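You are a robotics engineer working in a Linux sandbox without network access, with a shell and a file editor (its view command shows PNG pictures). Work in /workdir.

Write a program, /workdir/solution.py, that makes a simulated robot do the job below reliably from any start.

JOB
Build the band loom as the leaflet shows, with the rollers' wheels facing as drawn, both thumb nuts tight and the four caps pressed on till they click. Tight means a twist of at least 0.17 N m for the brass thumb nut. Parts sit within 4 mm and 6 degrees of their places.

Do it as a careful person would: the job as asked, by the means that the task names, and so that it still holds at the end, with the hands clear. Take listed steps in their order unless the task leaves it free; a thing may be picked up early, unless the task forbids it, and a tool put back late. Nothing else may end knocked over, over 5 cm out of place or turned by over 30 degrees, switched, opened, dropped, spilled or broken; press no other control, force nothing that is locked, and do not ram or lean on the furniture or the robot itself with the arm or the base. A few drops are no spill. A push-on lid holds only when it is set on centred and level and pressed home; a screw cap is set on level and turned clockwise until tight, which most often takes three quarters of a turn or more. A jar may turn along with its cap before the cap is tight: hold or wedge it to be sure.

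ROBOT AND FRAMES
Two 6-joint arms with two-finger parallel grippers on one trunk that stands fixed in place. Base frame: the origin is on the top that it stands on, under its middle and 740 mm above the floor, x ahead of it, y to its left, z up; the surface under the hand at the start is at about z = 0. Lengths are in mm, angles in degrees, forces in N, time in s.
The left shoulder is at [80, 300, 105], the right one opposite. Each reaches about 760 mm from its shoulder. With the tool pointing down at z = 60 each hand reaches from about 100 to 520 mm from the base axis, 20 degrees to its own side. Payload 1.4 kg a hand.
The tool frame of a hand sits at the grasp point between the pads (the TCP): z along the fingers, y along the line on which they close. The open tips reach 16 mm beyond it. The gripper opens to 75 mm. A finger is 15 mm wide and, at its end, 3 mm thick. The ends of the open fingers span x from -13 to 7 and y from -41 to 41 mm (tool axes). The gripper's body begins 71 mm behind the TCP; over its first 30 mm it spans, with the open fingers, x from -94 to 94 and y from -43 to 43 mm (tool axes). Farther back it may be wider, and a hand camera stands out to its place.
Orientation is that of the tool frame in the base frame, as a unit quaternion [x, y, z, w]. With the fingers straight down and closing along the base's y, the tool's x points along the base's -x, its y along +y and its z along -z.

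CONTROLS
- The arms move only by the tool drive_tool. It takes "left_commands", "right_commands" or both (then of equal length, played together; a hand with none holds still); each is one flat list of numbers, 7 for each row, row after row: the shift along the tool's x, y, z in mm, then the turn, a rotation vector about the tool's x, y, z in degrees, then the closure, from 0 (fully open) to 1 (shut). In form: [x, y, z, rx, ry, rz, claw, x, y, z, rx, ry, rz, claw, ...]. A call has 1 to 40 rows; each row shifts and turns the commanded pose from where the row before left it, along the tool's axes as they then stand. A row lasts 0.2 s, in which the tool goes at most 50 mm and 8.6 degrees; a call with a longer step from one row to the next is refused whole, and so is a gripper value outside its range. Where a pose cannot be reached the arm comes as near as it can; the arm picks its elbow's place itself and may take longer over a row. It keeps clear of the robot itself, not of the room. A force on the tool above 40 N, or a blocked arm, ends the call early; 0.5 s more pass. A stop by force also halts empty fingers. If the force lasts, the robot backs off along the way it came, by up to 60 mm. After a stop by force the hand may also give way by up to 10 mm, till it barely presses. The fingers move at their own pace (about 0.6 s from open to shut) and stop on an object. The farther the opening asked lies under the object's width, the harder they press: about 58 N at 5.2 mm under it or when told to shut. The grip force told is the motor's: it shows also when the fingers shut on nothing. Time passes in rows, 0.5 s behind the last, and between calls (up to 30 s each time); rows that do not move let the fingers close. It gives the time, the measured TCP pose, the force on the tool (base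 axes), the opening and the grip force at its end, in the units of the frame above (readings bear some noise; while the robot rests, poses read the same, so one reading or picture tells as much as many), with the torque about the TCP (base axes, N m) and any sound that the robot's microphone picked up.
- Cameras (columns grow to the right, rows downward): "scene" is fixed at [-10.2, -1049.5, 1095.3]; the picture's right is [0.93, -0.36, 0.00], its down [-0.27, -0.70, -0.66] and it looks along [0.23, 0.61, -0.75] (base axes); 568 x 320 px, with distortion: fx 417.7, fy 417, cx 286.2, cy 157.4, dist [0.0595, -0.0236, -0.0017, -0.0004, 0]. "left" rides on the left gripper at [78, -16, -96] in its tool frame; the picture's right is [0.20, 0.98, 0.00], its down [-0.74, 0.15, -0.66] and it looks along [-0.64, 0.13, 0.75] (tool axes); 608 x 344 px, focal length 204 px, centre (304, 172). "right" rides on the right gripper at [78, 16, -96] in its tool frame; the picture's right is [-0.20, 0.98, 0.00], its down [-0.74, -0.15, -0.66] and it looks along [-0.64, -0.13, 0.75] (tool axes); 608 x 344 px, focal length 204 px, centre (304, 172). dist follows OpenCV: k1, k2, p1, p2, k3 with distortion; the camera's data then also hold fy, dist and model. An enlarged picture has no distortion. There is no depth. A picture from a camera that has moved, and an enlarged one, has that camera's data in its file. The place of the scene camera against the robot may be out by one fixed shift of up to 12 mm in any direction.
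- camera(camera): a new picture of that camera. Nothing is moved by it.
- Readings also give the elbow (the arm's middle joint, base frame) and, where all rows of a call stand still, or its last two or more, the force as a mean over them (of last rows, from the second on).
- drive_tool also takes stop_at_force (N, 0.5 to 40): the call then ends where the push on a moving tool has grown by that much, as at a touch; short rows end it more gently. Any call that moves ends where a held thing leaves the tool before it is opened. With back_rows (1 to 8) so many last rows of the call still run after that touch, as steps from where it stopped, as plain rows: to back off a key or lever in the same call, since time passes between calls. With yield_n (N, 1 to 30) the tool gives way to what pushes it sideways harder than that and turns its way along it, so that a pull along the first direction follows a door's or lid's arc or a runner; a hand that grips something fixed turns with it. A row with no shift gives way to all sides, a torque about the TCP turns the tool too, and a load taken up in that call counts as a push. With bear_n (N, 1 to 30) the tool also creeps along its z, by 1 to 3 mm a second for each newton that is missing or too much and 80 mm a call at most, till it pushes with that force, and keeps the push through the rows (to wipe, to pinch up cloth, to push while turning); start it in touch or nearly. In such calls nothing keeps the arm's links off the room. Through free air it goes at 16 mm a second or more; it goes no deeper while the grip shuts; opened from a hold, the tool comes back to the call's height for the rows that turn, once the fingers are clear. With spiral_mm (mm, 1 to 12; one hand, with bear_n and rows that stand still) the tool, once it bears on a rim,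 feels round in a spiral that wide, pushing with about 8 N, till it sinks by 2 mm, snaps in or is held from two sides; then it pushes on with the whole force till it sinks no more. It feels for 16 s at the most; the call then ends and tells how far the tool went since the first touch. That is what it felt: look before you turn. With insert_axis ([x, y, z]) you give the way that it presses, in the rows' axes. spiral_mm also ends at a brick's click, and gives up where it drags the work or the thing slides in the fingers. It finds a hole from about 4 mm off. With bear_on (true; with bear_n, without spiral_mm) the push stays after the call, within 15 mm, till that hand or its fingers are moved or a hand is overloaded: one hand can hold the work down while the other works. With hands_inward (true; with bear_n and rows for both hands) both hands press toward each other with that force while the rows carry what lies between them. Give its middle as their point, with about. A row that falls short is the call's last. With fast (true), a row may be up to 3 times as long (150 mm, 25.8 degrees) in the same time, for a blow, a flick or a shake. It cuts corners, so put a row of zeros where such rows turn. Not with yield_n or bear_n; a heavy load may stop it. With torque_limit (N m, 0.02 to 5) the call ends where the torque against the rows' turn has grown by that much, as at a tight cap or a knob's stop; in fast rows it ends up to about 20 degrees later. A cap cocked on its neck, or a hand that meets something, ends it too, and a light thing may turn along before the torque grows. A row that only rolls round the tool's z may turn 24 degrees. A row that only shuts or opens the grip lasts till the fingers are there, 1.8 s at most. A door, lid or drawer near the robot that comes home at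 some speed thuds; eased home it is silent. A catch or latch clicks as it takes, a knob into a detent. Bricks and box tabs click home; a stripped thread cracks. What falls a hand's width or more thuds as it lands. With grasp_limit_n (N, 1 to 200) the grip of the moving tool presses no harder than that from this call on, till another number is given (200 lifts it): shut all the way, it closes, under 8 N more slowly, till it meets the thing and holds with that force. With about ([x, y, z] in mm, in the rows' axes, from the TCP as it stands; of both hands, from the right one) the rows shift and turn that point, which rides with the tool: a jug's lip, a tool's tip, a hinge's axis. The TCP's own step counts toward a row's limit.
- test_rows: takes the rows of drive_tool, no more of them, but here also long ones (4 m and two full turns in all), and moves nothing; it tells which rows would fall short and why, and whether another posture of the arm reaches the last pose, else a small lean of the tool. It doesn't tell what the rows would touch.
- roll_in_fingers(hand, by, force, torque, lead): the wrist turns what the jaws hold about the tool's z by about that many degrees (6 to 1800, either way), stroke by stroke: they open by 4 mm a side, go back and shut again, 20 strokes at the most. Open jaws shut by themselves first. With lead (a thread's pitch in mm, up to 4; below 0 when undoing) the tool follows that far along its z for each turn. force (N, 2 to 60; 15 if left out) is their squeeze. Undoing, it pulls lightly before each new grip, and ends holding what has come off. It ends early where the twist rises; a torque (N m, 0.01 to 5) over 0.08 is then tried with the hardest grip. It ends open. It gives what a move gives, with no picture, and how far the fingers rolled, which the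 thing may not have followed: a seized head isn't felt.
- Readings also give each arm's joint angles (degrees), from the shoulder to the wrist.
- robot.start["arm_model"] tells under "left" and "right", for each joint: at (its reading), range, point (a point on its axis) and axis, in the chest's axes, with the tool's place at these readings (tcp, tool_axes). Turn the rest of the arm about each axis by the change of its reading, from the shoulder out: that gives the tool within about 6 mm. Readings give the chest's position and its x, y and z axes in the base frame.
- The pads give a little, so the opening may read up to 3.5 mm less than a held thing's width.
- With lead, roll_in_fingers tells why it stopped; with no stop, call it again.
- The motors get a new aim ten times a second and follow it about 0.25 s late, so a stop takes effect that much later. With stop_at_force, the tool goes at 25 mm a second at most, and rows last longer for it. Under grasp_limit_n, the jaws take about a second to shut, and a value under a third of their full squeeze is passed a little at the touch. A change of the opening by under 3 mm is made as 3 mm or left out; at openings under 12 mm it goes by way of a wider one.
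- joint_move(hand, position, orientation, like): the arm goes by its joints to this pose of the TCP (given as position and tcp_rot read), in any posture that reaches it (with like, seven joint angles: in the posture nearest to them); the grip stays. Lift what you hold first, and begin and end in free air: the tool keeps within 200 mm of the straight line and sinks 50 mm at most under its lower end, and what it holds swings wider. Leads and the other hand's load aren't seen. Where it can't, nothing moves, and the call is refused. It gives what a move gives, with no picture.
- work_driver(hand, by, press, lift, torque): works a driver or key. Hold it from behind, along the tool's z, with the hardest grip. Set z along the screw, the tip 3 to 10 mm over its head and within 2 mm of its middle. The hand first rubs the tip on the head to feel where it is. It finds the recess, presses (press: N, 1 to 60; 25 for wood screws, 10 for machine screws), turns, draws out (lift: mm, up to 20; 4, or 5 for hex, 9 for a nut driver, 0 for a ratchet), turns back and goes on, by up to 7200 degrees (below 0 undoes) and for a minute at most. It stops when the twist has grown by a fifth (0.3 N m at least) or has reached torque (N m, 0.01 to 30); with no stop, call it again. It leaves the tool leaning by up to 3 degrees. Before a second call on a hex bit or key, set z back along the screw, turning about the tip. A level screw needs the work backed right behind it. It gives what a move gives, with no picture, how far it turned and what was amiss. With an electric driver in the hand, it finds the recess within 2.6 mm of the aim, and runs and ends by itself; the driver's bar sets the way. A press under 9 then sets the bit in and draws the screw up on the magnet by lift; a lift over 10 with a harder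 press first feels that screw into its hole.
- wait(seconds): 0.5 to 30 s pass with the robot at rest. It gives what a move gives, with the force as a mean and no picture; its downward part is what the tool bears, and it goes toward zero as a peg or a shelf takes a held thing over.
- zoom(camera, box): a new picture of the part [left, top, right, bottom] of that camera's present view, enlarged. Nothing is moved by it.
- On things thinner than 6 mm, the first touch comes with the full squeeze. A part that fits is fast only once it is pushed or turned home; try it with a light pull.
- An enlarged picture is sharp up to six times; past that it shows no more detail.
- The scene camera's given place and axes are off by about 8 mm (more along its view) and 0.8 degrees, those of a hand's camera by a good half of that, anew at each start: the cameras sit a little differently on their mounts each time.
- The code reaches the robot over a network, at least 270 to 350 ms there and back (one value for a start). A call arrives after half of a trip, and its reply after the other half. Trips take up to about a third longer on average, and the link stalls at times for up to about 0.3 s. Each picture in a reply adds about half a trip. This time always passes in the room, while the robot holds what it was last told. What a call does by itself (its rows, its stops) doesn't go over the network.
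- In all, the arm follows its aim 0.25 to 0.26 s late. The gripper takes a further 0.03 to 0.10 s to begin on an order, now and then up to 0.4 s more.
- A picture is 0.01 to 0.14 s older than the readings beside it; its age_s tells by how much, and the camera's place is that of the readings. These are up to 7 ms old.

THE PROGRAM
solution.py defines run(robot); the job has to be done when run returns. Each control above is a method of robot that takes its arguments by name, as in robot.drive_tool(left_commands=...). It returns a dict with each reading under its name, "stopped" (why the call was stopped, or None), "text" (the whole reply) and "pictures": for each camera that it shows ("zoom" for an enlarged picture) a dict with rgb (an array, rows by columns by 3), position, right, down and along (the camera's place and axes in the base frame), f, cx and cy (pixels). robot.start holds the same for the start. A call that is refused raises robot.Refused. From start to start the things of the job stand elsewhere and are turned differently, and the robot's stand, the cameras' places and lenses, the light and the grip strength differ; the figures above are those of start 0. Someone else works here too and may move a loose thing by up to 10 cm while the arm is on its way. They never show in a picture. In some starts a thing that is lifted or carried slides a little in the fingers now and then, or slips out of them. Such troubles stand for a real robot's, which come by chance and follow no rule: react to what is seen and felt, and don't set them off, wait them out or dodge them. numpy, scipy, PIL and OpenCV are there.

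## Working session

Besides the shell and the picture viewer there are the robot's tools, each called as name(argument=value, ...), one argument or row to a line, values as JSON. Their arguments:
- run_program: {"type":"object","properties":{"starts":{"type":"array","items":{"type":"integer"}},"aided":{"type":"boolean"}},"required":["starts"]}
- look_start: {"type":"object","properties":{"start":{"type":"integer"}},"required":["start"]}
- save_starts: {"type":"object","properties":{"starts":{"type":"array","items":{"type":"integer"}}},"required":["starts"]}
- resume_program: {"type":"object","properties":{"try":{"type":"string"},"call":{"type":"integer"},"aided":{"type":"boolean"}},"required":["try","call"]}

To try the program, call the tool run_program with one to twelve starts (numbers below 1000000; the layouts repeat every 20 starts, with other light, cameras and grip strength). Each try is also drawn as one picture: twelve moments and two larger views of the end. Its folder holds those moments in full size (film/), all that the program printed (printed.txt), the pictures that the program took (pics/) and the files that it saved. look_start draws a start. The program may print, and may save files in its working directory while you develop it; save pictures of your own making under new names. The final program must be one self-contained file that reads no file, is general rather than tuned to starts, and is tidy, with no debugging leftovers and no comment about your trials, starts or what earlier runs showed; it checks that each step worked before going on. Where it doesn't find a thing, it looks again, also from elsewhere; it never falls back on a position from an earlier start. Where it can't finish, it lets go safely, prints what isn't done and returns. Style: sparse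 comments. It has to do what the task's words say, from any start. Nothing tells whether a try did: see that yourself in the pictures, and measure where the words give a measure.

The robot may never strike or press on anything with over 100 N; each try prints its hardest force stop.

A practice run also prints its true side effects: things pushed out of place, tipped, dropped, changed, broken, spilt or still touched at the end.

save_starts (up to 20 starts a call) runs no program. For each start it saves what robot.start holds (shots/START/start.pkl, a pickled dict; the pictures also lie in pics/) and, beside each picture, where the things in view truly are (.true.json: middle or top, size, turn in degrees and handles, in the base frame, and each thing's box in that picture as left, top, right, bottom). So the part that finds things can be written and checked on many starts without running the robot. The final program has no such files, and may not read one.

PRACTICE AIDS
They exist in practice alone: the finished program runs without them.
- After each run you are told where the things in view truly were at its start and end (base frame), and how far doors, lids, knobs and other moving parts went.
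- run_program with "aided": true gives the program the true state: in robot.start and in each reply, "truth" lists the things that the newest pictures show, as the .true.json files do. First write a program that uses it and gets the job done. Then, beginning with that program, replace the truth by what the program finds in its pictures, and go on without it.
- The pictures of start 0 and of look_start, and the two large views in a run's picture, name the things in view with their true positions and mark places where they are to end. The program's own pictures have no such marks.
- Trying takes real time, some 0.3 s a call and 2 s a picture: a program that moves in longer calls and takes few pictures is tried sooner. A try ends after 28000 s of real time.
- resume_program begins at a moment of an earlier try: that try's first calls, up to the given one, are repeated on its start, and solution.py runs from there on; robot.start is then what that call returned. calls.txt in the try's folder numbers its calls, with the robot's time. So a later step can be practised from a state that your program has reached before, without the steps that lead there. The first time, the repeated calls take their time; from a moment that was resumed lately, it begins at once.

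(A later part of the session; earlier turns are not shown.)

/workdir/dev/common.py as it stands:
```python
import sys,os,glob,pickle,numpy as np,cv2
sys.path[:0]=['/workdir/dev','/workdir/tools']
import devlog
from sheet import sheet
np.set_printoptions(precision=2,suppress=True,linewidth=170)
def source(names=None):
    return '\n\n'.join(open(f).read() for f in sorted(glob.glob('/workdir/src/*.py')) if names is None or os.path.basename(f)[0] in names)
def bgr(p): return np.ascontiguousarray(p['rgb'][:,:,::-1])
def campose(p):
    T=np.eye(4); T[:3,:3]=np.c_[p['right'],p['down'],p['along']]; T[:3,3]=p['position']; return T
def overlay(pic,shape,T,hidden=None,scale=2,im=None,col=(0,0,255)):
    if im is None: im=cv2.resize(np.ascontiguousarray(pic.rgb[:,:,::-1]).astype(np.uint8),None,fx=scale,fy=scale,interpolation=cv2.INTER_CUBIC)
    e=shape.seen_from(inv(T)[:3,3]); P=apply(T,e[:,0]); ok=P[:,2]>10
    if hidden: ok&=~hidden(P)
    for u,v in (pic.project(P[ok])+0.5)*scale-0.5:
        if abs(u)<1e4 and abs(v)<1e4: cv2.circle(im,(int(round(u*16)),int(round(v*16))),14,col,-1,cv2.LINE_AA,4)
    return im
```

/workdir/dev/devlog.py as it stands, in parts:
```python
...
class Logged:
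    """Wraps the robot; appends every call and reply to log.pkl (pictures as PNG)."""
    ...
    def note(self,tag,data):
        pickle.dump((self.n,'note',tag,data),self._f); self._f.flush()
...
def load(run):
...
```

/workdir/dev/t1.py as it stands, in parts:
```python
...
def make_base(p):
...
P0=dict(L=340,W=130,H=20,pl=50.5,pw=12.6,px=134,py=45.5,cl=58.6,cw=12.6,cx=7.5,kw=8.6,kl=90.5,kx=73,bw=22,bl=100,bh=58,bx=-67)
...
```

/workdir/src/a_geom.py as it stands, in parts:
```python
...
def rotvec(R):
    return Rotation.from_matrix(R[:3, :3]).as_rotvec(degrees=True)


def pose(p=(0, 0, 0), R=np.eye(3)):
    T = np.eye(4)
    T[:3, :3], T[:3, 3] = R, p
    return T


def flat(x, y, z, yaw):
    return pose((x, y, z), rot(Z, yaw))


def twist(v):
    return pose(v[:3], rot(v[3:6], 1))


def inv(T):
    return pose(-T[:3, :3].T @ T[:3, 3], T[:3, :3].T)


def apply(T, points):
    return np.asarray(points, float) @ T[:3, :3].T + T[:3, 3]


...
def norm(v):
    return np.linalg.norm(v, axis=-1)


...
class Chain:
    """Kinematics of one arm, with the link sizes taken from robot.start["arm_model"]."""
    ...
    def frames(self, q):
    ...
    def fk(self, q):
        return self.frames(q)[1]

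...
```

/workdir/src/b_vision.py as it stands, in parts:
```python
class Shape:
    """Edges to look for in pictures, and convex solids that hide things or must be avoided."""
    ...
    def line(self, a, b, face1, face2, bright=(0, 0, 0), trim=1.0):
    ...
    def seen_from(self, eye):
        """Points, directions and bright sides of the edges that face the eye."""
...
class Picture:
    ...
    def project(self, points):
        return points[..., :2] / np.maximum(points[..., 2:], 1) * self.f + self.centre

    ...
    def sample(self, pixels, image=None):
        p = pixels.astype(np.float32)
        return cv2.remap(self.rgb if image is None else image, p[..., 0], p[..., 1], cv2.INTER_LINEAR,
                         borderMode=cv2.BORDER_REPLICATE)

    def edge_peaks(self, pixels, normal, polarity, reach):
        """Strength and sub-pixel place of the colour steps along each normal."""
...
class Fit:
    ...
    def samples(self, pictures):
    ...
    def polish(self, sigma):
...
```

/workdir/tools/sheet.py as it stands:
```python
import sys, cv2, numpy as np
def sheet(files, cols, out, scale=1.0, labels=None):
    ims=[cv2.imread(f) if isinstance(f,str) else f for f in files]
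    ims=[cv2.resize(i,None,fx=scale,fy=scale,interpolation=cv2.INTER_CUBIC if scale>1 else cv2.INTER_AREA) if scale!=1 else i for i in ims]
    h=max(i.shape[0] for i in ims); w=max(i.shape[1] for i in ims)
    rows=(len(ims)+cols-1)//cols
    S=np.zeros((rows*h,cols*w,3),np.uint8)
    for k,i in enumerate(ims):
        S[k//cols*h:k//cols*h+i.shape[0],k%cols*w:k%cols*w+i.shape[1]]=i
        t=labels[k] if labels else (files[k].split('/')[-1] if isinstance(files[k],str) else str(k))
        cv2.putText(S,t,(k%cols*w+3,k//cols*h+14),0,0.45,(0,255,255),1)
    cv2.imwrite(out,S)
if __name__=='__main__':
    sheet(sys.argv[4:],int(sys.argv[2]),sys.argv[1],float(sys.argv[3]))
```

View /workdir/view/008_start11.png

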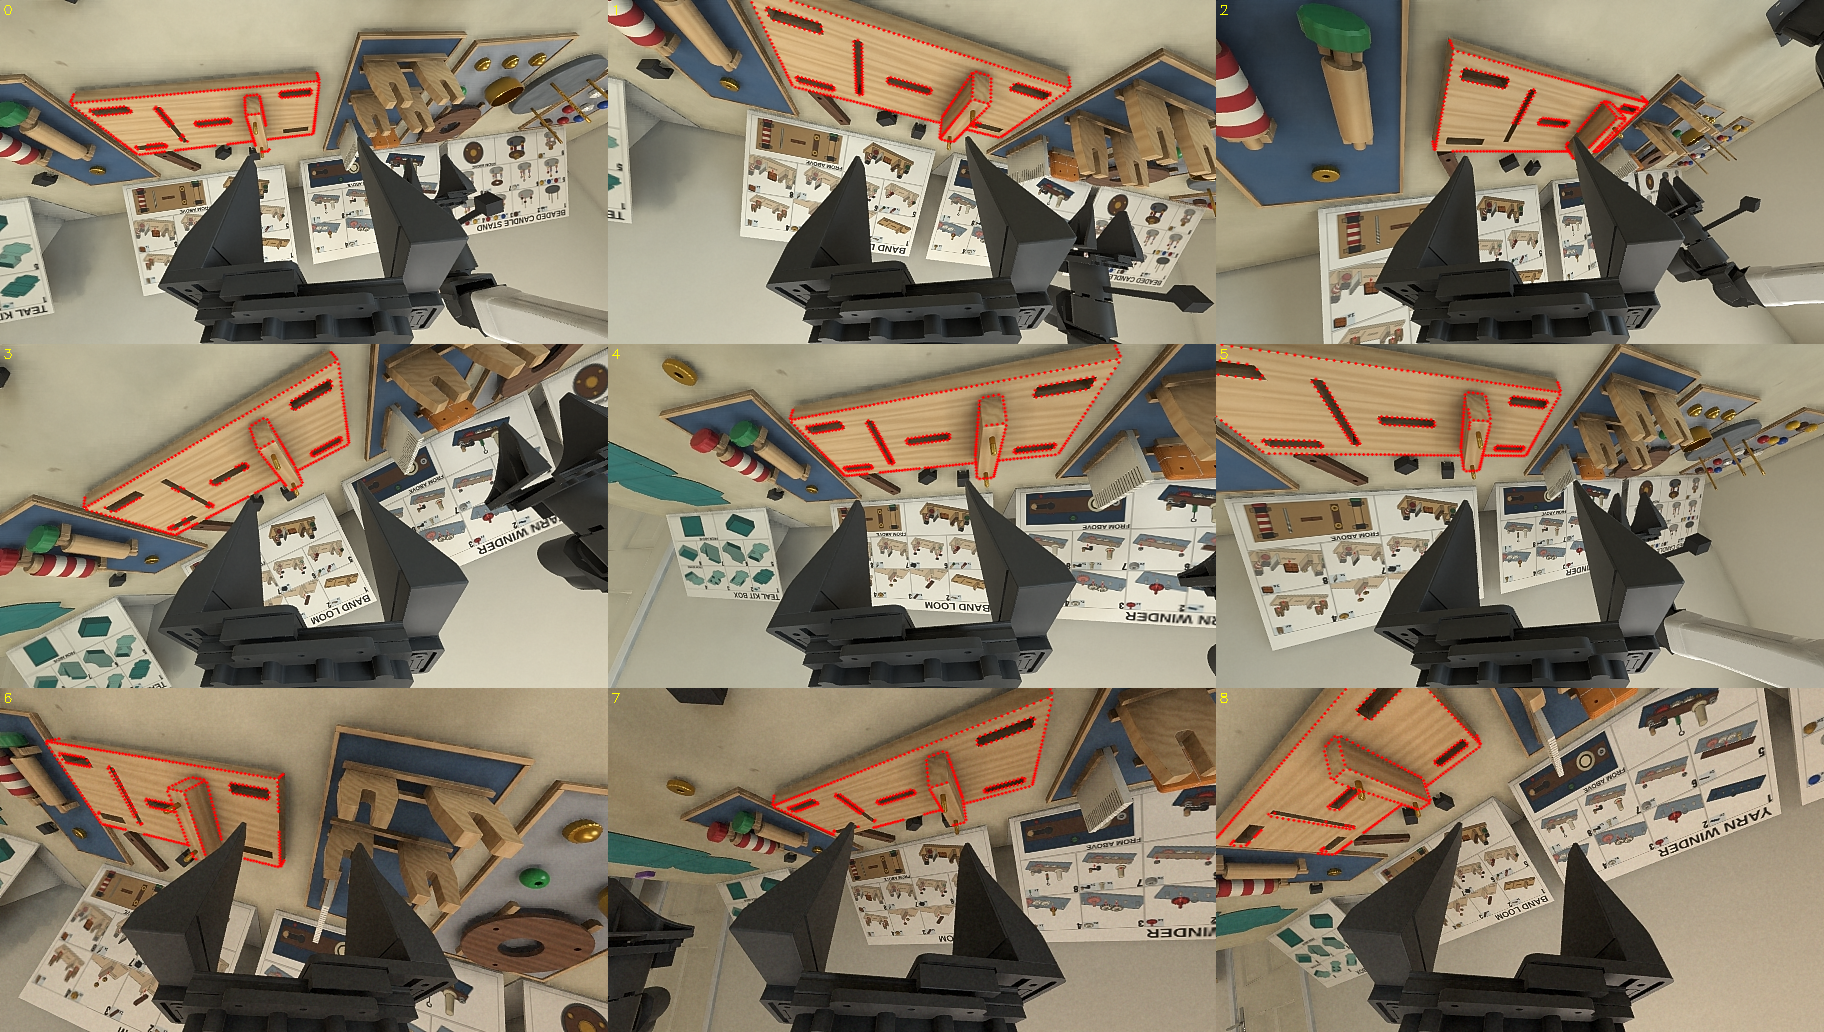

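```bash
cd /workdir; cat >> dev/common.py <<'E'
def bundle(make,P,free,views,iters=4,reach=5,verbose=True,sig=1.2):
    """views: list of dict(pics,pose,hidden,spread). Refines params and poses."""
    P=dict(P)
    for it in range(iters):
        sh=make(P); dsh=[make({**P,k:P[k]+1e-3}) for k in free]
        H=np.eye(len(free))*0.05; g=np.zeros(len(free)); rs=[]
        for v in views:
            f=Fit.__new__(Fit); f.pictures,f.shape,f.hidden,f.keep=v['pics'],sh,v.get('hidden'),v.get('keep')
            f.guess=f.pose=v['pose']; f.spread=v.get('spread',np.diag([3,3,3,2,2,2.])); f.x=np.zeros(f.spread.shape[1])
            for s in (1.5,1.0): f.polish(s)
            v['pose']=f.pose; eye=inv(f.pose)[:3,3]
            class NH:
                def __init__(s,b): s.__dict__=dict(b.__dict__); s.hides=lambda e,p,g=0: np.zeros(len(p),bool)
            full=lambda b: Shape.seen_from(NH(b),eye)
            e0=full(sh); es=[full(b) for b in dsh]
            if any(len(e)!=len(e0) for e in es): continue
            D=np.stack([(e[:,0]-e0[:,0])/1e-3 for e in es],2)
            Js=[];r=[];w=[]
            for pic,pix,nrm,pol,J in f.samples(v['pics']):
                allp=pic.project(apply(f.pose,e0[:,0])); idx=[np.argmin(norm(allp-p)) for p in pix]
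                st,pl=pic.edge_peaks(pix,nrm,pol,reach); ww=st*np.exp(-0.5*(pl/(sig*(3 if it<iters//2 else 1)))**2); k=ww.argmax(1); a=np.arange(len(k))
                Js.append(np.c_[J@f.spread,np.einsum('ni,nik->nk',J[:,:3],D[idx])]); r.append(pl[a,k]); w.append(ww[a,k])
            if not Js: continue
            J=np.concatenate(Js); r=np.concatenate(r); w=np.concatenate(w); m=f.spread.shape[1]
            A=(J.T*w)@J; b=(J.T*w)@r; A[:m,:m]+=np.eye(m)
            K=A[m:,:m]@np.linalg.inv(A[:m,:m]); H+=A[m:,m:]-K@A[:m,m:]; g+=b[m:]-K@b[:m]; rs.append(np.sqrt((w*r*r).sum()/w.sum()))
        d=np.linalg.solve(H,g)
        for k,x in zip(free,d): P[k]+=x
    if verbose: print('rms %.2f n=%d'%(np.mean(rs),len(rs)),{k:(round(float(P[k]),2),round(float(s),2)) for k,s in zip(free,np.sqrt(np.diag(np.linalg.inv(H))))})
    return P
def darkmask(pic,row=125):
    dark=cv2.dilate((cv2.blur(pic.rgb.max(2),(3,3))<75).astype('u1')*(np.arange(pic.size[1])>row)[:,None].astype('u1'),np.ones((5,5))).astype('f')
    return lambda P: pic.sample(pic.project(P)[None],dark)[0]>0.5
E
cat > dev/t2.py <<'E'
exec(open('/workdir/dev/t1.py').read().split("if __name__")[0])
for run in ('008_start7','008_start11'):
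    out=pickle.load(open(f'/workdir/view/{run}.pkl','rb')); views=[]
    for h,q,r,d,T,sc,cov in out:
        pic=Picture(d); views.append(dict(pics=[pic],pose=T,hidden=darkmask(pic)))
    P=bundle(make_base,P0,[k for k in P0 if k not in('px','H')],views,6)
    def mk2(p):
        s=make_base(p); s2=Shape(5).box(p['L'],p['W'],p['H']-p['T'],p['H']); s.edges=np.concatenate([s.edges,s2.edges[s2.edges[:,0,2]<p['H']-p['T']+0.1]]); s.solids[0]=s2.solids[0]; return s
    bundle(mk2,{**P,'T':20.},['T'],[dict(v) for v in views],6)
    pickle.dump([(o[0],o[1],o[2],o[3],v['pose'],o[5],o[6]) for o,v in zip(out,views)],open(f'/workdir/view/{run}b.pkl','wb'))
E
python3 dev/t2.py
cat > dev/t3.py <<'E'
exec(open('/workdir/dev/common.py').read()); exec(source('ab'))
for run in ('008_start7','008_start11'):
    out=pickle.load(open(f'/workdir/view/{run}b.pkl','rb')); s=devlog.load('/workdir/runs/'+run)[0][3]
    ch={h:Chain(s['arm_model'][h],np.array(s['chest position'])) for h in('left','right')}
    M={h:inv(pose(s[h+'_position'],Rotation.from_quat(s[h+'_tcp_rot']).as_matrix()))@campose(s['pictures'][h]) for h in ch}
    data=[]
    for h,qc,r,d,T,sc,cov in out:
        C=campose(d); q=ch[h].ik(C@inv(M[h])); pts,_=ch[h].frames(q)
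        data.append((h,q,qc,T,np.linalg.cholesky(np.linalg.inv(cov*0.3+np.diag([.05,.05,.05,.02,.02,.02])**2)).T))
    def grav(h,q):
        pts,T=ch[h].frames(q); ms=[(0.5*(pts[1]+pts[2]),1.2),(pts[2]*.5+pts[3]*.5,1.0),(pts[3]*.3+pts[4]*.7,.8),(apply(T,(-40,0,-90)),.7)]
        ax=[]; 
        for j in range(6):
            e=np.zeros(6); e[j]=1; ax.append(rotvec(ch[h].fk(q+e)@inv(T)))
        org=[pts[0],pts[1],pts[2],pts[3],pts[4],pts[4]]; first=[0,0,1,2,3,3]
        return np.array([sum(np.cross(p-org[j],(0,0,-9.81*m))@ax[j] for p,m in ms[first[j]:])/1000 for j in range(6)])
    G=[grav(h,q) for h,q,*_ in data]
    for label,use in (('off',(1,0,0,0)),('off+mount',(1,1,0,0)),('off+mount+grav',(1,1,1,0)),('+scale',(1,1,1,1))):
        def res(x,raw=False):
            B=flat(x[0],x[1],x[3],x[2]); o=[]
            for (h,q,qc,T,W),g in zip(data,G):
                p=x[4:].reshape(2,4,6)[int(h=='right')]*np.array(use)[:,None]
                C=ch[h].fk(q+p[0]+p[2]*g+p[3]*(q-(0,30,80,70,90,0))/60)@twist(p[1])@M[h]
                E=inv(T)@inv(C)@B; e=np.r_[E[:3,3],rotvec(E)]
                if raw: E=inv(C@inv(M[h]))@B@inv(T)@inv(M[h]); e=np.r_[E[:3,3],rotvec(E)]
                o.append(e if raw else W@e)
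            if raw: return np.array(o)
            return np.r_[np.concatenate(o),(x[4:].reshape(2,4,6)/np.array([[3]*6,[4,4,4,1,1,1],[1]*6,[1]*6])).ravel(),x[3]/10]
        x0=np.r_[300,-100,-90,0,np.zeros(48)]
        sol=least_squares(res,x0,loss='soft_l1',max_nfev=15); e=res(sol.x,True)
        print(run,label,'cost %.0f'%sol.cost,'base',sol.x[:4],'rms',np.sqrt((e**2).mean(0)))
        if 'grav' in label or 'scale' in label:
            for k in range(2): print('  ',sol.x[4:].reshape(2,4,6)[k].round(2).tolist())
    print('cmd-read sd',np.std([qc-q for h,q,qc,*_ in data],0),np.mean([qc-q for h,q,qc,*_ in data],0))
E
python3 dev/t3.py
```

```text
rms 0.26 n=40 {'L': (341.55, 0.18), 'W': (130.9, 0.1), 'pl': (49.79, 0.14), 'pw': (12.01, 0.06), 'py': (45.65, 0.05), 'cl': (58.13, 0.34), 'cw': (12.14, 0.12), 'cx': (7.8, 0.18), 'kw': (7.98, 0.1), 'kl': (89.35, 0.35), 'kx': (73.28, 0.09), 'bw': (21.09, 0.08), 'bl': (98.37, 0.15), 'bh': (58.98, 0.1), 'bx': (-65.61, 0.09)}
rms 0.30 n=40 {'T': (22.84, 0.12)}
rms 0.22 n=40 {'L': (341.27, 0.19), 'W': (131.08, 0.12), 'pl': (50.25, 0.14), 'pw': (12.34, 0.06), 'py': (45.58, 0.06), 'cl': (58.66, 0.26), 'cw': (12.64, 0.12), 'cx': (7.9, 0.14), 'kw': (8.59, 0.08), 'kl': (89.83, 0.36), 'kx': (73.41, 0.08), 'bw': (21.04, 0.09), 'bl': (98.43, 0.16), 'bh': (59.1, 0.1), 'bx': (-65.69, 0.09)}
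rms 0.24 n=40 {'T': (22.41, 0.08)}
008_start7 off cost 8262 base [ 297.68 -102.96  -88.48    0.14] rms [15.41 10.92  9.85  2.17  2.04  1.17]
008_start7 off+mount cost 8608 base [ 298.66 -101.78  -88.67    0.21] rms [15.64 11.84 11.16  2.56  2.57  1.39]
008_start7 off+mount+grav cost 11031 base [ 299.87 -100.24  -89.72    0.06] rms [17.96 16.59 11.    1.77  2.2   1.06]
   [[-0.78, -0.05, -0.02, -0.05, 0.65, -0.19], [0.02, 0.1, -0.01, -0.27, -0.04, 0.12], [-0.0, 0.06, -0.11, -0.01, 0.03, 0.0], [-0.0, 0.0, -0.0, 0.0, 0.0, -0.0]]
   [[0.47, 0.28, -0.12, -0.33, -0.78, -0.0], [-0.02, 0.05, 0.08, -0.22, 0.03, -0.04], [-0.0, 0.9, -0.59, -0.0, -0.09, -0.0], [0.0, 0.0, 0.0, 0.0, 0.0, 0.0]]
008_start7 +scale cost 10664 base [ 299.88 -100.24  -89.64    0.06] rms [17.59 15.71 11.59  1.92  2.33  1.13]
   [[-0.64, -0.06, -0.01, -0.03, 0.56, -0.21], [0.03, 0.1, -0.01, -0.27, -0.05, 0.13], [0.0, 0.09, -0.07, 0.01, 0.03, 0.0], [-0.6, 0.08, -0.08, 0.0, -0.07, 0.07]]
   [[0.41, 0.28, -0.11, -0.32, -0.76, 0.02], [-0.02, 0.06, 0.08, -0.22, 0.02, -0.02], [0.0, 0.88, -0.58, -0.0, -0.1, -0.0], [0.2, -0.2, -0.02, -0.0, 0.19, -0.23]]Traceback (most recent call last):
  File "/workdir/dev/t3.py", line 34, in <module>
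    print('cmd-read sd',np.std([qc-q for h,q,qc,*_ in data],0),np.mean([qc-q for h,q,qc,*_ in data],0))
                                ~~^~
TypeError: unsupported operand type(s) for -: 'dict' and 'float'
```

```bash
cd /workdir; sed -i 's/for h,qc,r,d,T,sc,cov in out:/for h,r,qc,d,T,sc,cov in out:/; s/loss=.soft_l1.,max_nfev=15/method="lm",max_nfev=600/' dev/t3.py; time python3 dev/t3.py
```

```text
008_start7 off cost 11338 base [ 276.02 -145.83  -92.93   19.15] rms [1.9  1.75 1.73 0.65 0.43 0.3 ]
008_start7 off+mount cost 2878 base [ 270.9  -149.79  -93.15   15.95] rms [1.76 1.43 1.51 0.48 0.58 0.28]
008_start7 off+mount+grav cost 2371 base [ 271.14 -149.45  -93.11   12.69] rms [1.78 1.26 1.55 0.43 0.59 0.28]
   [[2.99, -0.23, -5.7, -1.17, 0.05, -0.39], [0.97, 0.73, -0.39, 0.04, 0.1, 0.01], [0.0, 0.07, 0.68, -0.3, 1.2, -3.21], [0.0, 0.0, 0.0, 0.0, 0.0, 0.0]]
   [[-3.77, -0.44, 0.06, 3.53, -3.12, -0.47], [1.08, 0.23, -4.31, 0.51, 0.07, -0.07], [0.0, 0.07, 0.09, 0.48, 1.12, 1.81], [0.0, 0.0, 0.0, 0.0, 0.0, 0.0]]
008_start7 +scale cost 1852 base [ 271.72 -149.97  -93.21   15.97] rms [1.77 1.07 1.31 0.4  0.59 0.25]
   [[3.49, 0.26, -5.54, -0.49, -0.04, -0.5], [0.37, 0.69, -1.33, -0.12, 0.03, 0.02], [0.0, 0.05, 0.47, -0.69, -3.83, -0.36], [-0.55, -0.17, 0.03, -0.6, -2.52, 0.1]]
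   [[-3.84, 2.39, -1.26, 4.3, -3.15, -0.53], [1.49, 0.41, -4.98, 0.57, 0.09, -0.08], [0.0, -0.26, 0.24, -0.21, 4.07, -0.06], [-0.19, 2.01, -0.53, -0.98, 1.56, -0.11]]
cmd-read sd [0.28 0.62 0.59 0.41 0.52 0.52] [-0.05  0.01 -0.11 -0.05 -0.03 -0.13]
008_start11 off cost 14719 base [344.94 -80.89 -88.29   6.15] rms [1.78 2.29 1.1  0.56 0.36 0.19]
008_start11 off+mount cost 4184 base [339.25 -84.02 -88.42   7.35] rms [1.62 1.38 1.7  0.4  0.43 0.21]
008_start11 off+mount+grav cost 3555 base [339.85 -85.39 -88.58   4.79] rms [1.52 1.54 1.74 0.39 0.44 0.21]
   [[-0.22, -0.02, -4.77, -0.23, 2.1, 0.11], [-0.07, -1.42, -0.33, -0.53, -0.05, 0.06], [0.0, -0.0, 0.95, -0.97, 0.91, -5.89], [0.0, 0.0, 0.0, 0.0, 0.0, 0.0]]
   [[2.22, -1.23, 1.68, -4.58, 1.59, -1.88], [4.07, 1.4, -4.96, 0.6, -0.25, -0.28], [0.0, 0.08, -0.15, 0.57, 0.55, 1.9], [0.0, 0.0, 0.0, 0.0, 0.0, 0.0]]
008_start11 +scale cost 1968 base [343.87 -88.72 -89.13   3.63] rms [1.37 1.22 1.41 0.35 0.42 0.25]
   [[1.0, 4.94, -9.13, -0.63, 2.16, -0.16], [1.03, -0.19, -4.19, -0.34, -0.42, 0.03], [0.0, -0.31, 1.47, -0.61, 2.73, -5.8], [-1.61, 1.82, 0.12, 1.19, 1.07, 0.04]]
   [[1.82, 0.91, 0.24, -4.97, 1.62, -2.03], [4.54, 1.07, -6.1, 0.51, -0.33, -0.28], [0.0, -0.14, 0.15, 0.39, 1.91, -0.25], [-0.57, 0.91, -0.5, 0.04, 0.65, -0.1]]
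cmd-read sd [0.25 0.65 0.71 0.49 0.52 0.38] [ 0.08 -0.15 -0.04  0.08  0.12  0.07]
real	0m17.839s
user	0m17.582s
sys	0m0.145s
```

```bash
cd /workdir; python3 -c "import matplotlib; print(matplotlib.__version__)"; cat > dev/t4.py <<'E'
exec(open('/workdir/dev/common.py').read()); exec(source('ab'))
for run in ('008_start7','008_start11'):
    out=pickle.load(open(f'/workdir/view/{run}b.pkl','rb')); s=devlog.load('/workdir/runs/'+run)[0][3]
    h='right'; ch=Chain(s['arm_model'][h],np.array(s['chest position']))
    M=inv(pose(s[h+'_position'],Rotation.from_quat(s[h+'_tcp_rot']).as_matrix()))@campose(s['pictures'][h])
    data=[]; prev=np.delete(s['arm_model'][h]['at'],2)
    for hh,r,qc,d,T,sc,cov in out:
        if hh!=h: continue
        q=ch.ik(campose(d)@inv(M)); data.append((q,qc,T,np.sign(q-prev))); prev=q
    def dq(x):
        B=flat(x[0],x[1],2,x[2])
        return np.array([ch.ik(B@inv(T)@inv(M)@inv(twist(x[3:9])))-q for q,qc,T,sg in data])
    f=lambda x:np.r_[(dq(x)-dq(x).mean(0)).ravel()/0.3,x[3:9]/[4,4,4,.5,.5,.5]]
    sol=least_squares(f,np.r_[300,-110,-90,np.zeros(6)]); D=dq(sol.x); print(run,sol.x,D.mean(0),D.std(0))
    if run.endswith('7'):
      for (q,qc,T,sg),d in zip(data,D-D.mean(0)): print(q.round().astype(int),sg.astype(int),d)
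    S=np.array([d[3] for d in data]); Q=np.array([d[0] for d in data])
    print('corr dir',[round(np.corrcoef(S[:,j],D[:,j])[0,1],2) for j in range(6)]); print(np.corrcoef(D.T))
E
python3 dev/t4.py
```

```text
Traceback (most recent call last):
  File "<string>", line 1, in <module>
    import matplotlib; print(matplotlib.__version__)
    ^^^^^^^^^^^^^^^^^
ModuleNotFoundError: No module named 'matplotlib'
Traceback (most recent call last):
  File "/workdir/dev/t4.py", line 14, in <module>
    sol=least_squares(f,np.r_[300,-110,-90,np.zeros(6)]); D=dq(sol.x); print(run,sol.x,D.mean(0),D.std(0))
  File "/workdir/dev/t4.py", line 13, in <lambda>
    f=lambda x:np.r_[(dq(x)-dq(x).mean(0)).ravel()/0.3,x[3:9]/[4,4,4,.5,.5,.5]]
                      ~~^^^
  File "/workdir/dev/t4.py", line 12, in dq
    return np.array([ch.ik(B@inv(T)@inv(M)@inv(twist(x[3:9])))-q for q,qc,T,sg in data])
                     ~~~~~~~~~~~~~~~~~~~~~~~~~~~~~~~~~~~~~~~~~^~
TypeError: unsupported operand type(s) for -: 'NoneType' and 'float'
```

```bash
cd /workdir; sed -i 's/np.r_\[300,-110,-90,np.zeros(6)\]/np.r_[(272,-150,-93) if run.endswith("7") else (340,-85,-88.5),np.zeros(6)]/; s/data.append((q,qc,T,np.sign(q-prev))); prev=q/(q[2]>48) and data.append((q,qc,T,np.sign(q-prev))); prev=q/' dev/t4.py; python3 dev/t4.py 2>&1 | tail -50
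```

```text
Traceback (most recent call last):
  File "/workdir/dev/t4.py", line 14, in <module>
    sol=least_squares(f,np.r_[(272,-150,-93) if run.endswith("7") else (340,-85,-88.5),np.zeros(6)]); D=dq(sol.x); print(run,sol.x,D.mean(0),D.std(0))
  File "/workdir/dev/t4.py", line 13, in <lambda>
    f=lambda x:np.r_[(dq(x)-dq(x).mean(0)).ravel()/0.3,x[3:9]/[4,4,4,.5,.5,.5]]
                      ~~^^^
  File "/workdir/dev/t4.py", line 12, in dq
    return np.array([ch.ik(B@inv(T)@inv(M)@inv(twist(x[3:9])))-q for q,qc,T,sg in data])
                     ~~~~~~~~~~~~~~~~~~~~~~~~~~~~~~~~~~~~~~~~~^~
TypeError: unsupported operand type(s) for -: 'NoneType' and 'float'
```

```bash
cd /workdir; python3 - <<'E'
s=open('dev/t4.py').read()
s=s.replace("return np.array([ch.ik(B@inv(T)@inv(M)@inv(twist(x[3:9])))-q for q,qc,T,sg in data])","return np.array([lin(q,B@inv(T)@inv(M)@inv(twist(x[3:9]))) for q,qc,T,sg in data])")
s=s.replace("    def dq(x):","""    def vec(A,B): return np.r_[B[:3,3]-A[:3,3],rotvec(B@inv(A))]
    def lin(q,T):
        A=ch.fk(q); J=np.array([vec(A,ch.fk(q+0.01*e))*100 for e in np.eye(6)]).T
        d=np.linalg.solve(J,vec(A,T)); return d+np.linalg.solve(J,vec(ch.fk(q+d),T))
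    def dq(x):""").replace("(q[2]>48) and ","")
open('dev/t4.py','w').write(s)
E
python3 dev/t4.py 2>&1 | tail -50
```

```text
008_start7 [225.55 -94.96 -76.18   0.17  -2.07  -0.9    0.35   0.11   0.04] [13.28 -0.28  2.46  1.61 -2.36 -0.38] [0.28 0.42 0.53 0.19 0.22 0.26]
[ 12  -6 107  82  68 -67] [ 1 -1  1  1 -1 -1] [-0.03  0.23 -0.8  -0.13  0.45  0.57]
[ 70   6  75  84 106  58] [ 1  1 -1  1  1  1] [-0.   -0.5   1.3  -0.29 -0.08 -0.04]
[  0  -8 108  78  62 -31] [-1 -1  1 -1 -1 -1] [-0.11 -0.23 -0.44 -0.06 -0.16 -0.16]
[ 57  -3  99  62 105  65] [ 1  1 -1 -1  1  1] [-0.14  0.25 -0.12  0.29 -0.09 -0.22]
[ -8   3  97  84  66 -86] [-1  1 -1  1 -1 -1] [-0.17 -0.25 -0.44 -0.27 -0.23 -0.19]
[ 33  -3 104  66  77  38] [ 1 -1  1 -1  1  1] [-0.29  0.32 -0.57  0.13  0.2  -0.2 ]
[  1   2  87  67  78 -81] [-1  1 -1  1  1 -1] [ 0.06 -1.1   0.69 -0.12 -0.05 -0.12]
[25 14 81 76 67 26] [ 1  1 -1  1 -1  1] [-0.23 -0.76  0.37 -0.34  0.34 -0.13]
[49  2 92 82 89 20] [ 1 -1  1  1  1 -1] [-0.13  0.29 -0.12 -0.04  0.09  0.2 ]
[ 29  -8 102  69  67  36] [-1 -1  1 -1 -1  1] [-0.02 -0.06 -0.32  0.25  0.24 -0.4 ]
[ -3   8  92  73  76 -66] [-1  1 -1  1  1 -1] [ 0.31 -0.25 -0.59  0.28  0.14  0.2 ]
[ 71  -8 111  83 118 -84] [ 1 -1  1  1  1 -1] [-0.5   0.28 -0.04 -0.11 -0.26 -0.1 ]
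[ 50  -9 108  74 104  16] [-1 -1 -1 -1 -1  1] [ 0.43  0.5  -0.39  0.26 -0.03  0.33]
[ 40  -9 101  82 110   1] [-1 -1 -1  1  1 -1] [ 0.74  0.27 -0.16  0.21 -0.16  0.77]
[ 28  -8 107  75  82  40] [-1  1  1 -1 -1  1] [ 0.03  0.4  -0.72  0.07  0.01 -0.15]
[ 70  -7 103  82 117  79] [ 1  1 -1  1  1  1] [-0.24  0.57 -0.09 -0.02 -0.37 -0.05]
[ 63  15  71  77 112  67] [-1  1 -1 -1 -1 -1] [ 0.44  0.    0.76 -0.05  0.21  0.18]
[ 83  -2 112  73 127 -68] [ 1 -1  1 -1  1 -1] [-0.25  0.57  0.22 -0.   -0.21  0.2 ]
[59 -5 92 82 99 58] [-1 -1 -1  1 -1  1] [ 0.19  0.14  0.12  0.12 -0.02 -0.07]
[36 -7 94 81 85 23] [-1 -1  1 -1 -1 -1] [ 0.45 -0.09 -0.05  0.09  0.3   0.26]
[19  6 82 80 56 21] [-1  1 -1 -1 -1 -1] [ 0.03 -0.71  0.3  -0.18  0.22 -0.17]
[ 68   1 100  81 119 -93] [ 1 -1  1  1  1 -1] [-0.47  0.37 -0.02  0.15 -0.31 -0.15]
[ 77  12  81  79 128  90] [ 1  1 -1 -1  1  1] [-0.09 -0.08  1.01 -0.37 -0.22 -0.18]
[ 56   3  88  76 111 -84] [-1 -1  1 -1 -1 -1] [-0.05 -0.08  0.44  0.16 -0.26 -0.22]
[42  3 83 82 85 68] [-1  1 -1  1 -1  1] [ 0.08 -0.27  0.27 -0.09  0.14 -0.08]
[ 23   0 102  74  73  18] [-1 -1  1 -1 -1 -1] [-0.04  0.18 -0.61  0.07  0.12 -0.06]
corr dir [np.float64(-0.65), np.float64(-0.5), np.float64(-0.44), np.float64(-0.26), np.float64(-0.47), np.float64(-0.36)]
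[[ 1.   -0.1   0.02  0.32  0.31  0.61]
 [-0.1   1.   -0.47  0.5  -0.29  0.29]
 [ 0.02 -0.47  1.   -0.5  -0.2  -0.18]
 [ 0.32  0.5  -0.5   1.   -0.02  0.16]
 [ 0.31 -0.29 -0.2  -0.02  1.    0.2 ]
 [ 0.61  0.29 -0.18  0.16  0.2   1.  ]]
008_start11 [337.37 -76.43 -86.62   3.03   0.07  -3.41   0.32  -0.07   0.  ] [ 3.95 -0.32  1.   -4.99  1.94 -2.22] [0.14 0.13 0.19 0.12 0.14 0.11]
corr dir [np.float64(-0.7), np.float64(-0.4), np.float64(-0.35), np.float64(-0.09), np.float64(-0.2), np.float64(-0.55)]
[[ 1.   -0.1  -0.01  0.08 -0.28  0.41]
 [-0.1   1.   -0.54  0.04 -0.04  0.08]
 [-0.01 -0.54  1.   -0.47  0.47 -0.07]
 [ 0.08  0.04 -0.47  1.   -0.25 -0.1 ]
 [-0.28 -0.04  0.47 -0.25  1.   -0.2 ]
 [ 0.41  0.08 -0.07 -0.1  -0.2   1.  ]]
```

```bash
cd /workdir; cat > dev/t5.py <<'E'
exec(open('/workdir/dev/common.py').read()); exec(source('ab'))
def vec(A,B): return np.r_[B[:3,3]-A[:3,3],rotvec(B@inv(A))]
for run in ('008_start7','008_start11'):
    out=pickle.load(open(f'/workdir/view/{run}b.pkl','rb')); s=devlog.load('/workdir/runs/'+run)[0][3]
    ch={h:Chain(s['arm_model'][h],np.array(s['chest position'])) for h in('left','right')}
    M={h:inv(pose(s[h+'_position'],Rotation.from_quat(s[h+'_tcp_rot']).as_matrix()))@campose(s['pictures'][h]) for h in ch}
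    data=[]; prev={h:np.delete(s['arm_model'][h]['at'],2) for h in ch}
    for h,r,qc,d,T,sc,cov in out:
        C=campose(d); q=ch[h].ik(C@inv(M[h])); pts,_=ch[h].frames(q)
        rad=norm((pts-ch[h].foot)[:,:2]); g=np.array([0,rad[4]-rad[1],rad[4]-rad[2],(rad[4]+rad[5])/2-rad[3],0,0])/300
        data.append((h,q,np.clip(q-prev[h],-1,1),g,T,np.linalg.cholesky(np.linalg.inv(cov*0.3+np.diag([.1,.1,.1,.04,.04,.04])**2)).T)); prev[h]=q
    names=['off','mount','play','sag','gain','foot','sin','cos']
    SG=dict(off=[3]*6,mount=[4,4,4,.6,.6,.6],play=[.5]*6,sag=[1]*6,gain=[1]*6,foot=[20,20,20,1,1,0.01],sin=[1]*6,cos=[1]*6,big=[30,30,30,3,3,3])
    for use in (['off','mount','play'],['off','big','play'],['off','mount','play','foot'],['off','mount','play','sag'],['off','mount','play','sag','gain'],['off','big','play','sag','foot']):
        def res(x,raw=False):
            B=flat(x[0],x[1],2,x[2]); o=[]
            for h,q,sg,g,T,W in data:
                p=dict.fromkeys(names+['big'],np.zeros(6)); p.update(zip(use,x[4:].reshape(2,-1,6)[int(h=='right')]))
                Tt=twist(p['foot'])@ch[h].fk(q+p['off']+p['play']*sg+p['sag']*g+p['gain']*(q-(0,30,80,70,90,0))/60)@twist(p['mount']+p['big']); C=Tt@M[h]
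                T=pose(T[:3,3]*(1+x[3]/100),T[:3,:3])
                E=inv(T)@inv(C)@B; e=np.r_[E[:3,3],rotvec(E)]
                if raw==1: e=vec(Tt,B@inv(T)@inv(M[h]))
                if raw==2: e=vec(ch[h].fk(q),Tt)
                o.append(e if raw else W@e)
            if raw: return np.array(o)
            return np.r_[np.concatenate(o),(x[4:].reshape(2,-1,6)/np.array([SG[u] for u in use])).ravel(),x[3]/1]
        sol=least_squares(res,np.r_[300,-100,-90,0,np.zeros(12*len(use))],method='lm',max_nfev=500); e=res(sol.x,1)
        print(run,use,'cost %.0f'%sol.cost,'base',sol.x[:4],'rms',np.sqrt((e**2).mean(0)))
        if len(use)>3 and use[-1] in('sag','foot'):
            for k in range(2): print('  ',sol.x[4:].reshape(2,-1,6)[k].round(2).tolist())
            print('   tcp err',res(sol.x,2)[:26].mean(0),res(sol.x,2)[26:].mean(0))
E
time python3 dev/t5.py
```

```text
008_start7 ['off', 'mount', 'play'] cost 1759 base [ 275.65 -149.16  -93.05    1.31] rms [1.81 0.91 1.43 0.32 0.62 0.15]
008_start7 ['off', 'big', 'play'] cost 1756 base [ 275.64 -149.17  -93.05    1.31] rms [1.81 0.91 1.43 0.32 0.62 0.15]
008_start7 ['off', 'mount', 'play', 'foot'] cost 325 base [ 279.53 -143.42  -91.09    0.82] rms [0.48 0.5  0.41 0.14 0.16 0.09]
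   [[0.64, -0.55, -0.41, -3.4, -0.17, -0.59], [1.79, 0.84, -2.75, -0.03, 0.15, 0.01], [-0.15, -0.0, -0.02, -0.01, -0.04, -0.04], [-11.45, 2.04, -8.38, 1.07, 0.17, 0.0]]
   [[-2.05, -0.32, 0.07, 3.66, -3.19, -0.72], [2.08, -0.42, -6.8, 0.32, 0.03, -0.02], [-0.15, -0.03, -0.02, -0.02, -0.03, -0.04], [11.47, -2.06, -17.23, -0.85, -0.26, -0.0]]
   tcp err [ -0.93 -10.88  -7.    -0.96   3.74  -1.07] [ -8.55 -12.54   0.91  -2.41  -2.05  -1.21]
008_start7 ['off', 'mount', 'play', 'sag'] cost 1243 base [ 275.78 -148.27  -92.99    1.03] rms [1.53 0.9  1.39 0.33 0.53 0.14]
   [[2.45, -0.81, 2.78, -4.54, -0.06, -0.74], [2.13, 0.6, -4.38, -0.2, 0.23, 0.02], [-0.1, -0.07, -0.03, -0.05, -0.05, 0.04], [0.0, 0.66, -1.64, 0.05, 0.0, 0.0]]
   [[-3.93, 0.24, 2.03, 1.55, -3.08, -0.71], [2.17, -0.13, -4.21, 0.64, 0.15, -0.03], [-0.2, -0.09, -0.02, 0.03, -0.1, -0.09], [0.0, 0.4, -0.4, 2.21, 0.0, 0.0]]
   tcp err [ -3.31 -15.62  -6.3   -0.64   4.31  -2.96] [ -8.55 -15.75   1.06  -2.46  -1.89  -3.06]
008_start7 ['off', 'mount', 'play', 'sag', 'gain'] cost 937 base [ 274.8  -149.05  -93.09    0.87] rms [1.43 0.85 1.36 0.32 0.55 0.11]
008_start7 ['off', 'big', 'play', 'sag', 'foot'] cost 286 base [ 279.23 -143.29  -91.08    0.54] rms [0.45 0.49 0.39 0.14 0.16 0.09]
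   [[0.64, -0.59, -0.8, -3.17, -0.15, -0.3], [1.46, 1.09, -2.47, -0.01, 0.14, 0.29], [-0.15, -0.0, -0.02, -0.0, -0.05, -0.04], [0.0, 0.04, 0.19, 0.17, 0.0, 0.0], [-11.49, 1.65, -9.8, 1.05, 0.16, 0.0]]
   [[-2.06, -0.43, -0.28, 3.62, -3.19, -0.37], [1.68, -0.71, -6.55, 0.34, 0.05, -0.37], [-0.16, -0.03, -0.01, -0.02, -0.04, -0.05], [0.0, 0.03, 0.6, 0.14, 0.0, 0.0], [11.49, -1.65, -17.58, -0.83, -0.28, -0.0]]
   tcp err [ -1.01 -10.7   -7.75  -0.96   3.73  -1.07] [ -8.57 -12.92   0.27  -2.4   -2.04  -1.2 ]
008_start11 ['off', 'mount', 'play'] cost 579 base [345.57 -85.49 -88.76   1.57] rms [1.13 0.71 0.85 0.19 0.34 0.12]
008_start11 ['off', 'big', 'play'] cost 575 base [345.57 -85.5  -88.76   1.57] rms [1.13 0.71 0.85 0.19 0.34 0.12]
008_start11 ['off', 'mount', 'play', 'foot'] cost 251 base [342.19 -88.13 -89.46   1.02] rms [0.49 0.45 0.41 0.11 0.14 0.08]
   [[-0.12, 0.45, 0.03, -0.75, 2.06, -0.23], [1.28, 1.15, -3.75, -0.18, 0.09, -0.01], [-0.16, -0.02, -0.01, -0.02, -0.05, -0.02], [4.43, -2.69, -7.89, 0.25, -0.86, -0.0]]
   [[0.92, 0.08, 0.02, -4.24, 1.61, -2.25], [4.85, 0.72, -7.69, 0.4, -0.13, -0.1], [-0.14, 0.03, 0.01, -0.02, -0.05, -0.07], [-4.41, 2.67, -4.27, 0.02, -0.26, 0.0]]
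   tcp err [-0.19 11.92  3.97  1.16 -4.42  2.58] [ 7.37  1.05 -3.72  1.66 -2.35  0.67]
008_start11 ['off', 'mount', 'play', 'sag'] cost 508 base [346.4  -86.19 -88.89   1.59] rms [1.05 0.68 0.83 0.18 0.33 0.11]
   [[-0.75, 1.96, -1.6, -0.88, 2.13, -0.48], [2.5, 0.04, -1.85, -0.46, -0.02, 0.02], [-0.18, 0.08, 0.02, -0.04, -0.04, -0.04], [0.0, -0.83, 0.97, 0.28, 0.0, 0.0]]
   [[1.54, 0.41, 0.05, -4.55, 1.63, -2.26], [5.74, 1.23, -6.84, 0.49, -0.2, -0.11], [-0.14, 0.02, 0.01, -0.0, -0.06, -0.07], [0.0, -0.16, -0.09, 0.65, 0.0, 0.0]]
   tcp err [ 3.12 12.64  5.53  1.22 -4.34  3.18] [10.42  4.   -1.91  1.57 -1.93  1.18]
008_start11 ['off', 'mount', 'play', 'sag', 'gain'] cost 391 base [346.8  -84.72 -88.66   2.25] rms [0.72 0.65 0.68 0.17 0.26 0.09]
008_start11 ['off', 'big', 'play', 'sag', 'foot'] cost 213 base [341.42 -88.   -89.45   0.74] rms [0.46 0.42 0.38 0.1  0.13 0.08]
   [[-0.13, 0.19, -0.58, -0.52, 2.05, -0.12], [0.88, 1.03, -3.89, -0.2, 0.1, 0.11], [-0.15, -0.0, 0.0, -0.0, -0.04, -0.02], [0.0, 0.07, 0.65, -0.26, 0.0, 0.0], [4.46, -3.5, -9.7, 0.26, -0.85, -0.0]]
   [[0.9, -0.54, 0.11, -4.27, 1.61, -1.19], [4.4, -0.19, -7.66, 0.4, -0.1, -1.19], [-0.13, 0.0, 0.0, -0.01, -0.05, -0.06], [0.0, 0.43, 0.16, 0.24, 0.0, 0.0], [-4.46, 3.48, -5.13, 0.03, -0.27, 0.0]]
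   tcp err [-0.49 12.1   3.28  1.16 -4.43  2.58] [ 6.95  0.64 -4.36  1.67 -2.35  0.68]
real	0m28.220s
user	0m27.281s
sys	0m0.397s
```

```bash
cd /workdir
python3 - <<'E'
exec(open('/workdir/dev/common.py').read()); exec(source('ab'))
ims=[]
for s,h in ((11,'right'),(11,'left')):
    d=pickle.load(open(f'/workdir/shots/{s}/start.pkl','rb'))['pictures'][h]
    im=(255*(bgr(d)/255.)**0.55).astype('u1')[120:330,120:500]
    im=cv2.resize(im,None,fx=4,fy=4,interpolation=cv2.INTER_CUBIC)
    for u in range(120,500,20): cv2.putText(im,str(u),((u-120)*4,12),0,0.4,(0,0,255)); cv2.line(im,((u-120)*4,14),((u-120)*4,22),(0,0,255))
    for v in range(140,330,20): cv2.putText(im,str(v),(0,(v-120)*4),0,0.4,(0,0,255))
    ims.append(im)
sheet(ims[:1],1,'/workdir/view/a.png')
E
```

```text
(no output)
```

View /workdir/view/a.png

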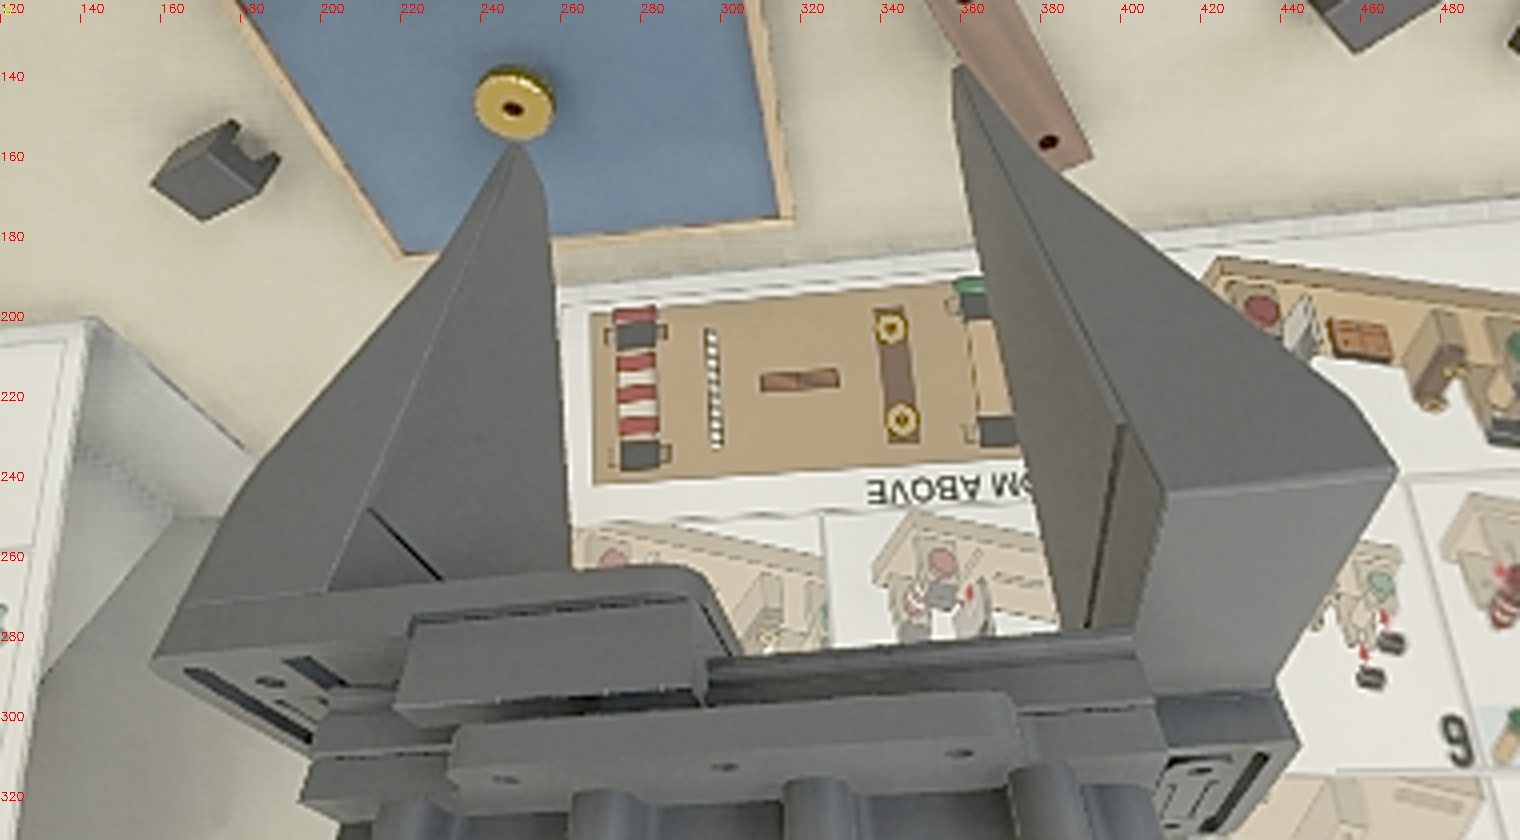

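```bash
cd /workdir; cat > solution.py <<'E'
import sys; sys.path.insert(0,'/workdir/dev')
import devlog
exec(open('/workdir/src/a_geom.py').read())
def campose(p): return pose(p['position'],np.c_[p['right'],p['down'],p['along']])
def run(robot):
    robot=devlog.Logged(robot); s=robot.start; truth=s['truth']
    g=[t for t in truth if t['name'].startswith('green cloth')][0]['centre']
    B=np.array([g[0]-5,g[1]+255,20])
    rng=np.random.default_rng(2)
    def find(n,k=0): return np.array([t for t in truth if n in t['name']][k]['centre'])
    for h,park in (('right',[200,-500,130]),('left',[200,500,130])):
        c=Chain(s['arm_model'][h],np.array(s['chest position']))
        M=inv(pose(s[h+'_position'],Rotation.from_quat(s[h+'_tcp_rot']).as_matrix()))@campose(s['pictures'][h])
        def go(T):
            robot.joint_move(hand=h,position=T[:3,3].tolist(),orientation=Rotation.from_matrix(T[:3,:3]).as_quat().tolist()); robot.wait(seconds=0.5)
        go(c.fk(np.array([-20,10,80,70,90,0.])))
        for cl in (0.33,0.66,1,0):
            robot.drive_tool(**{h+'_commands':[0,0,0,0,0,0,cl]}); robot.note('finger',h); robot.zoom(camera=h,box=[150,115,460,290])
        targets=[('base',B,8)]
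        targets+=[('tray',(find('green cloth')+find('red warp'))/2,6),('bar',find('bar'),2),('nut',find('nut'),2),('cap',find('cap',2),3),('stud',B+(0,70,50),3)] if h=='right' else [('post',np.mean([find('post',k) for k in range(3)],0),7),('pack',(find('comb')+find('pack'))/2,5)]
        for tag,P0,count in targets:
          k=0
          for trial in range(200000):
            q=rng.uniform([-50,-10,35,20,40,-105],[85,70,130,85,140,105])
            T=c.fk(q)
            if not (150 if h=='left' else 130)<T[2,3]<215 or T[0,3]>(470 if h=='right' else 420) or T[0,3]<150: continue
            C=T@M
            if C[2,3]<180 or c.frames(q)[0][3:5,0].max()>490: continue
            P=apply(inv(C),P0); uv=P[:2]/P[2]*203.5+(304,172)
            if not 50<P[2]<290 or not 60<uv[1]<110 or abs(uv[0]-304)>120: continue
            try: go(T)
            except robot.Refused: continue
            robot.note(tag,h); robot.camera(camera=h)
            if tag!='base':
                w=max(102,(240 if tag in('tray','post','pack') else 150)*203.5/P[2]); hh=w*344/608
                u,v=uv[0],max(uv[1],hh/2+1)
                robot.zoom(camera=h,box=[int(u-w/2),int(v-hh/2),int(u+w/2),int(v+hh/2)])
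            k+=1
            if k>=count: break
        robot.joint_move(hand=h,position=park,orientation=[0,1,0,0])
E
```

```text
(no output)
```

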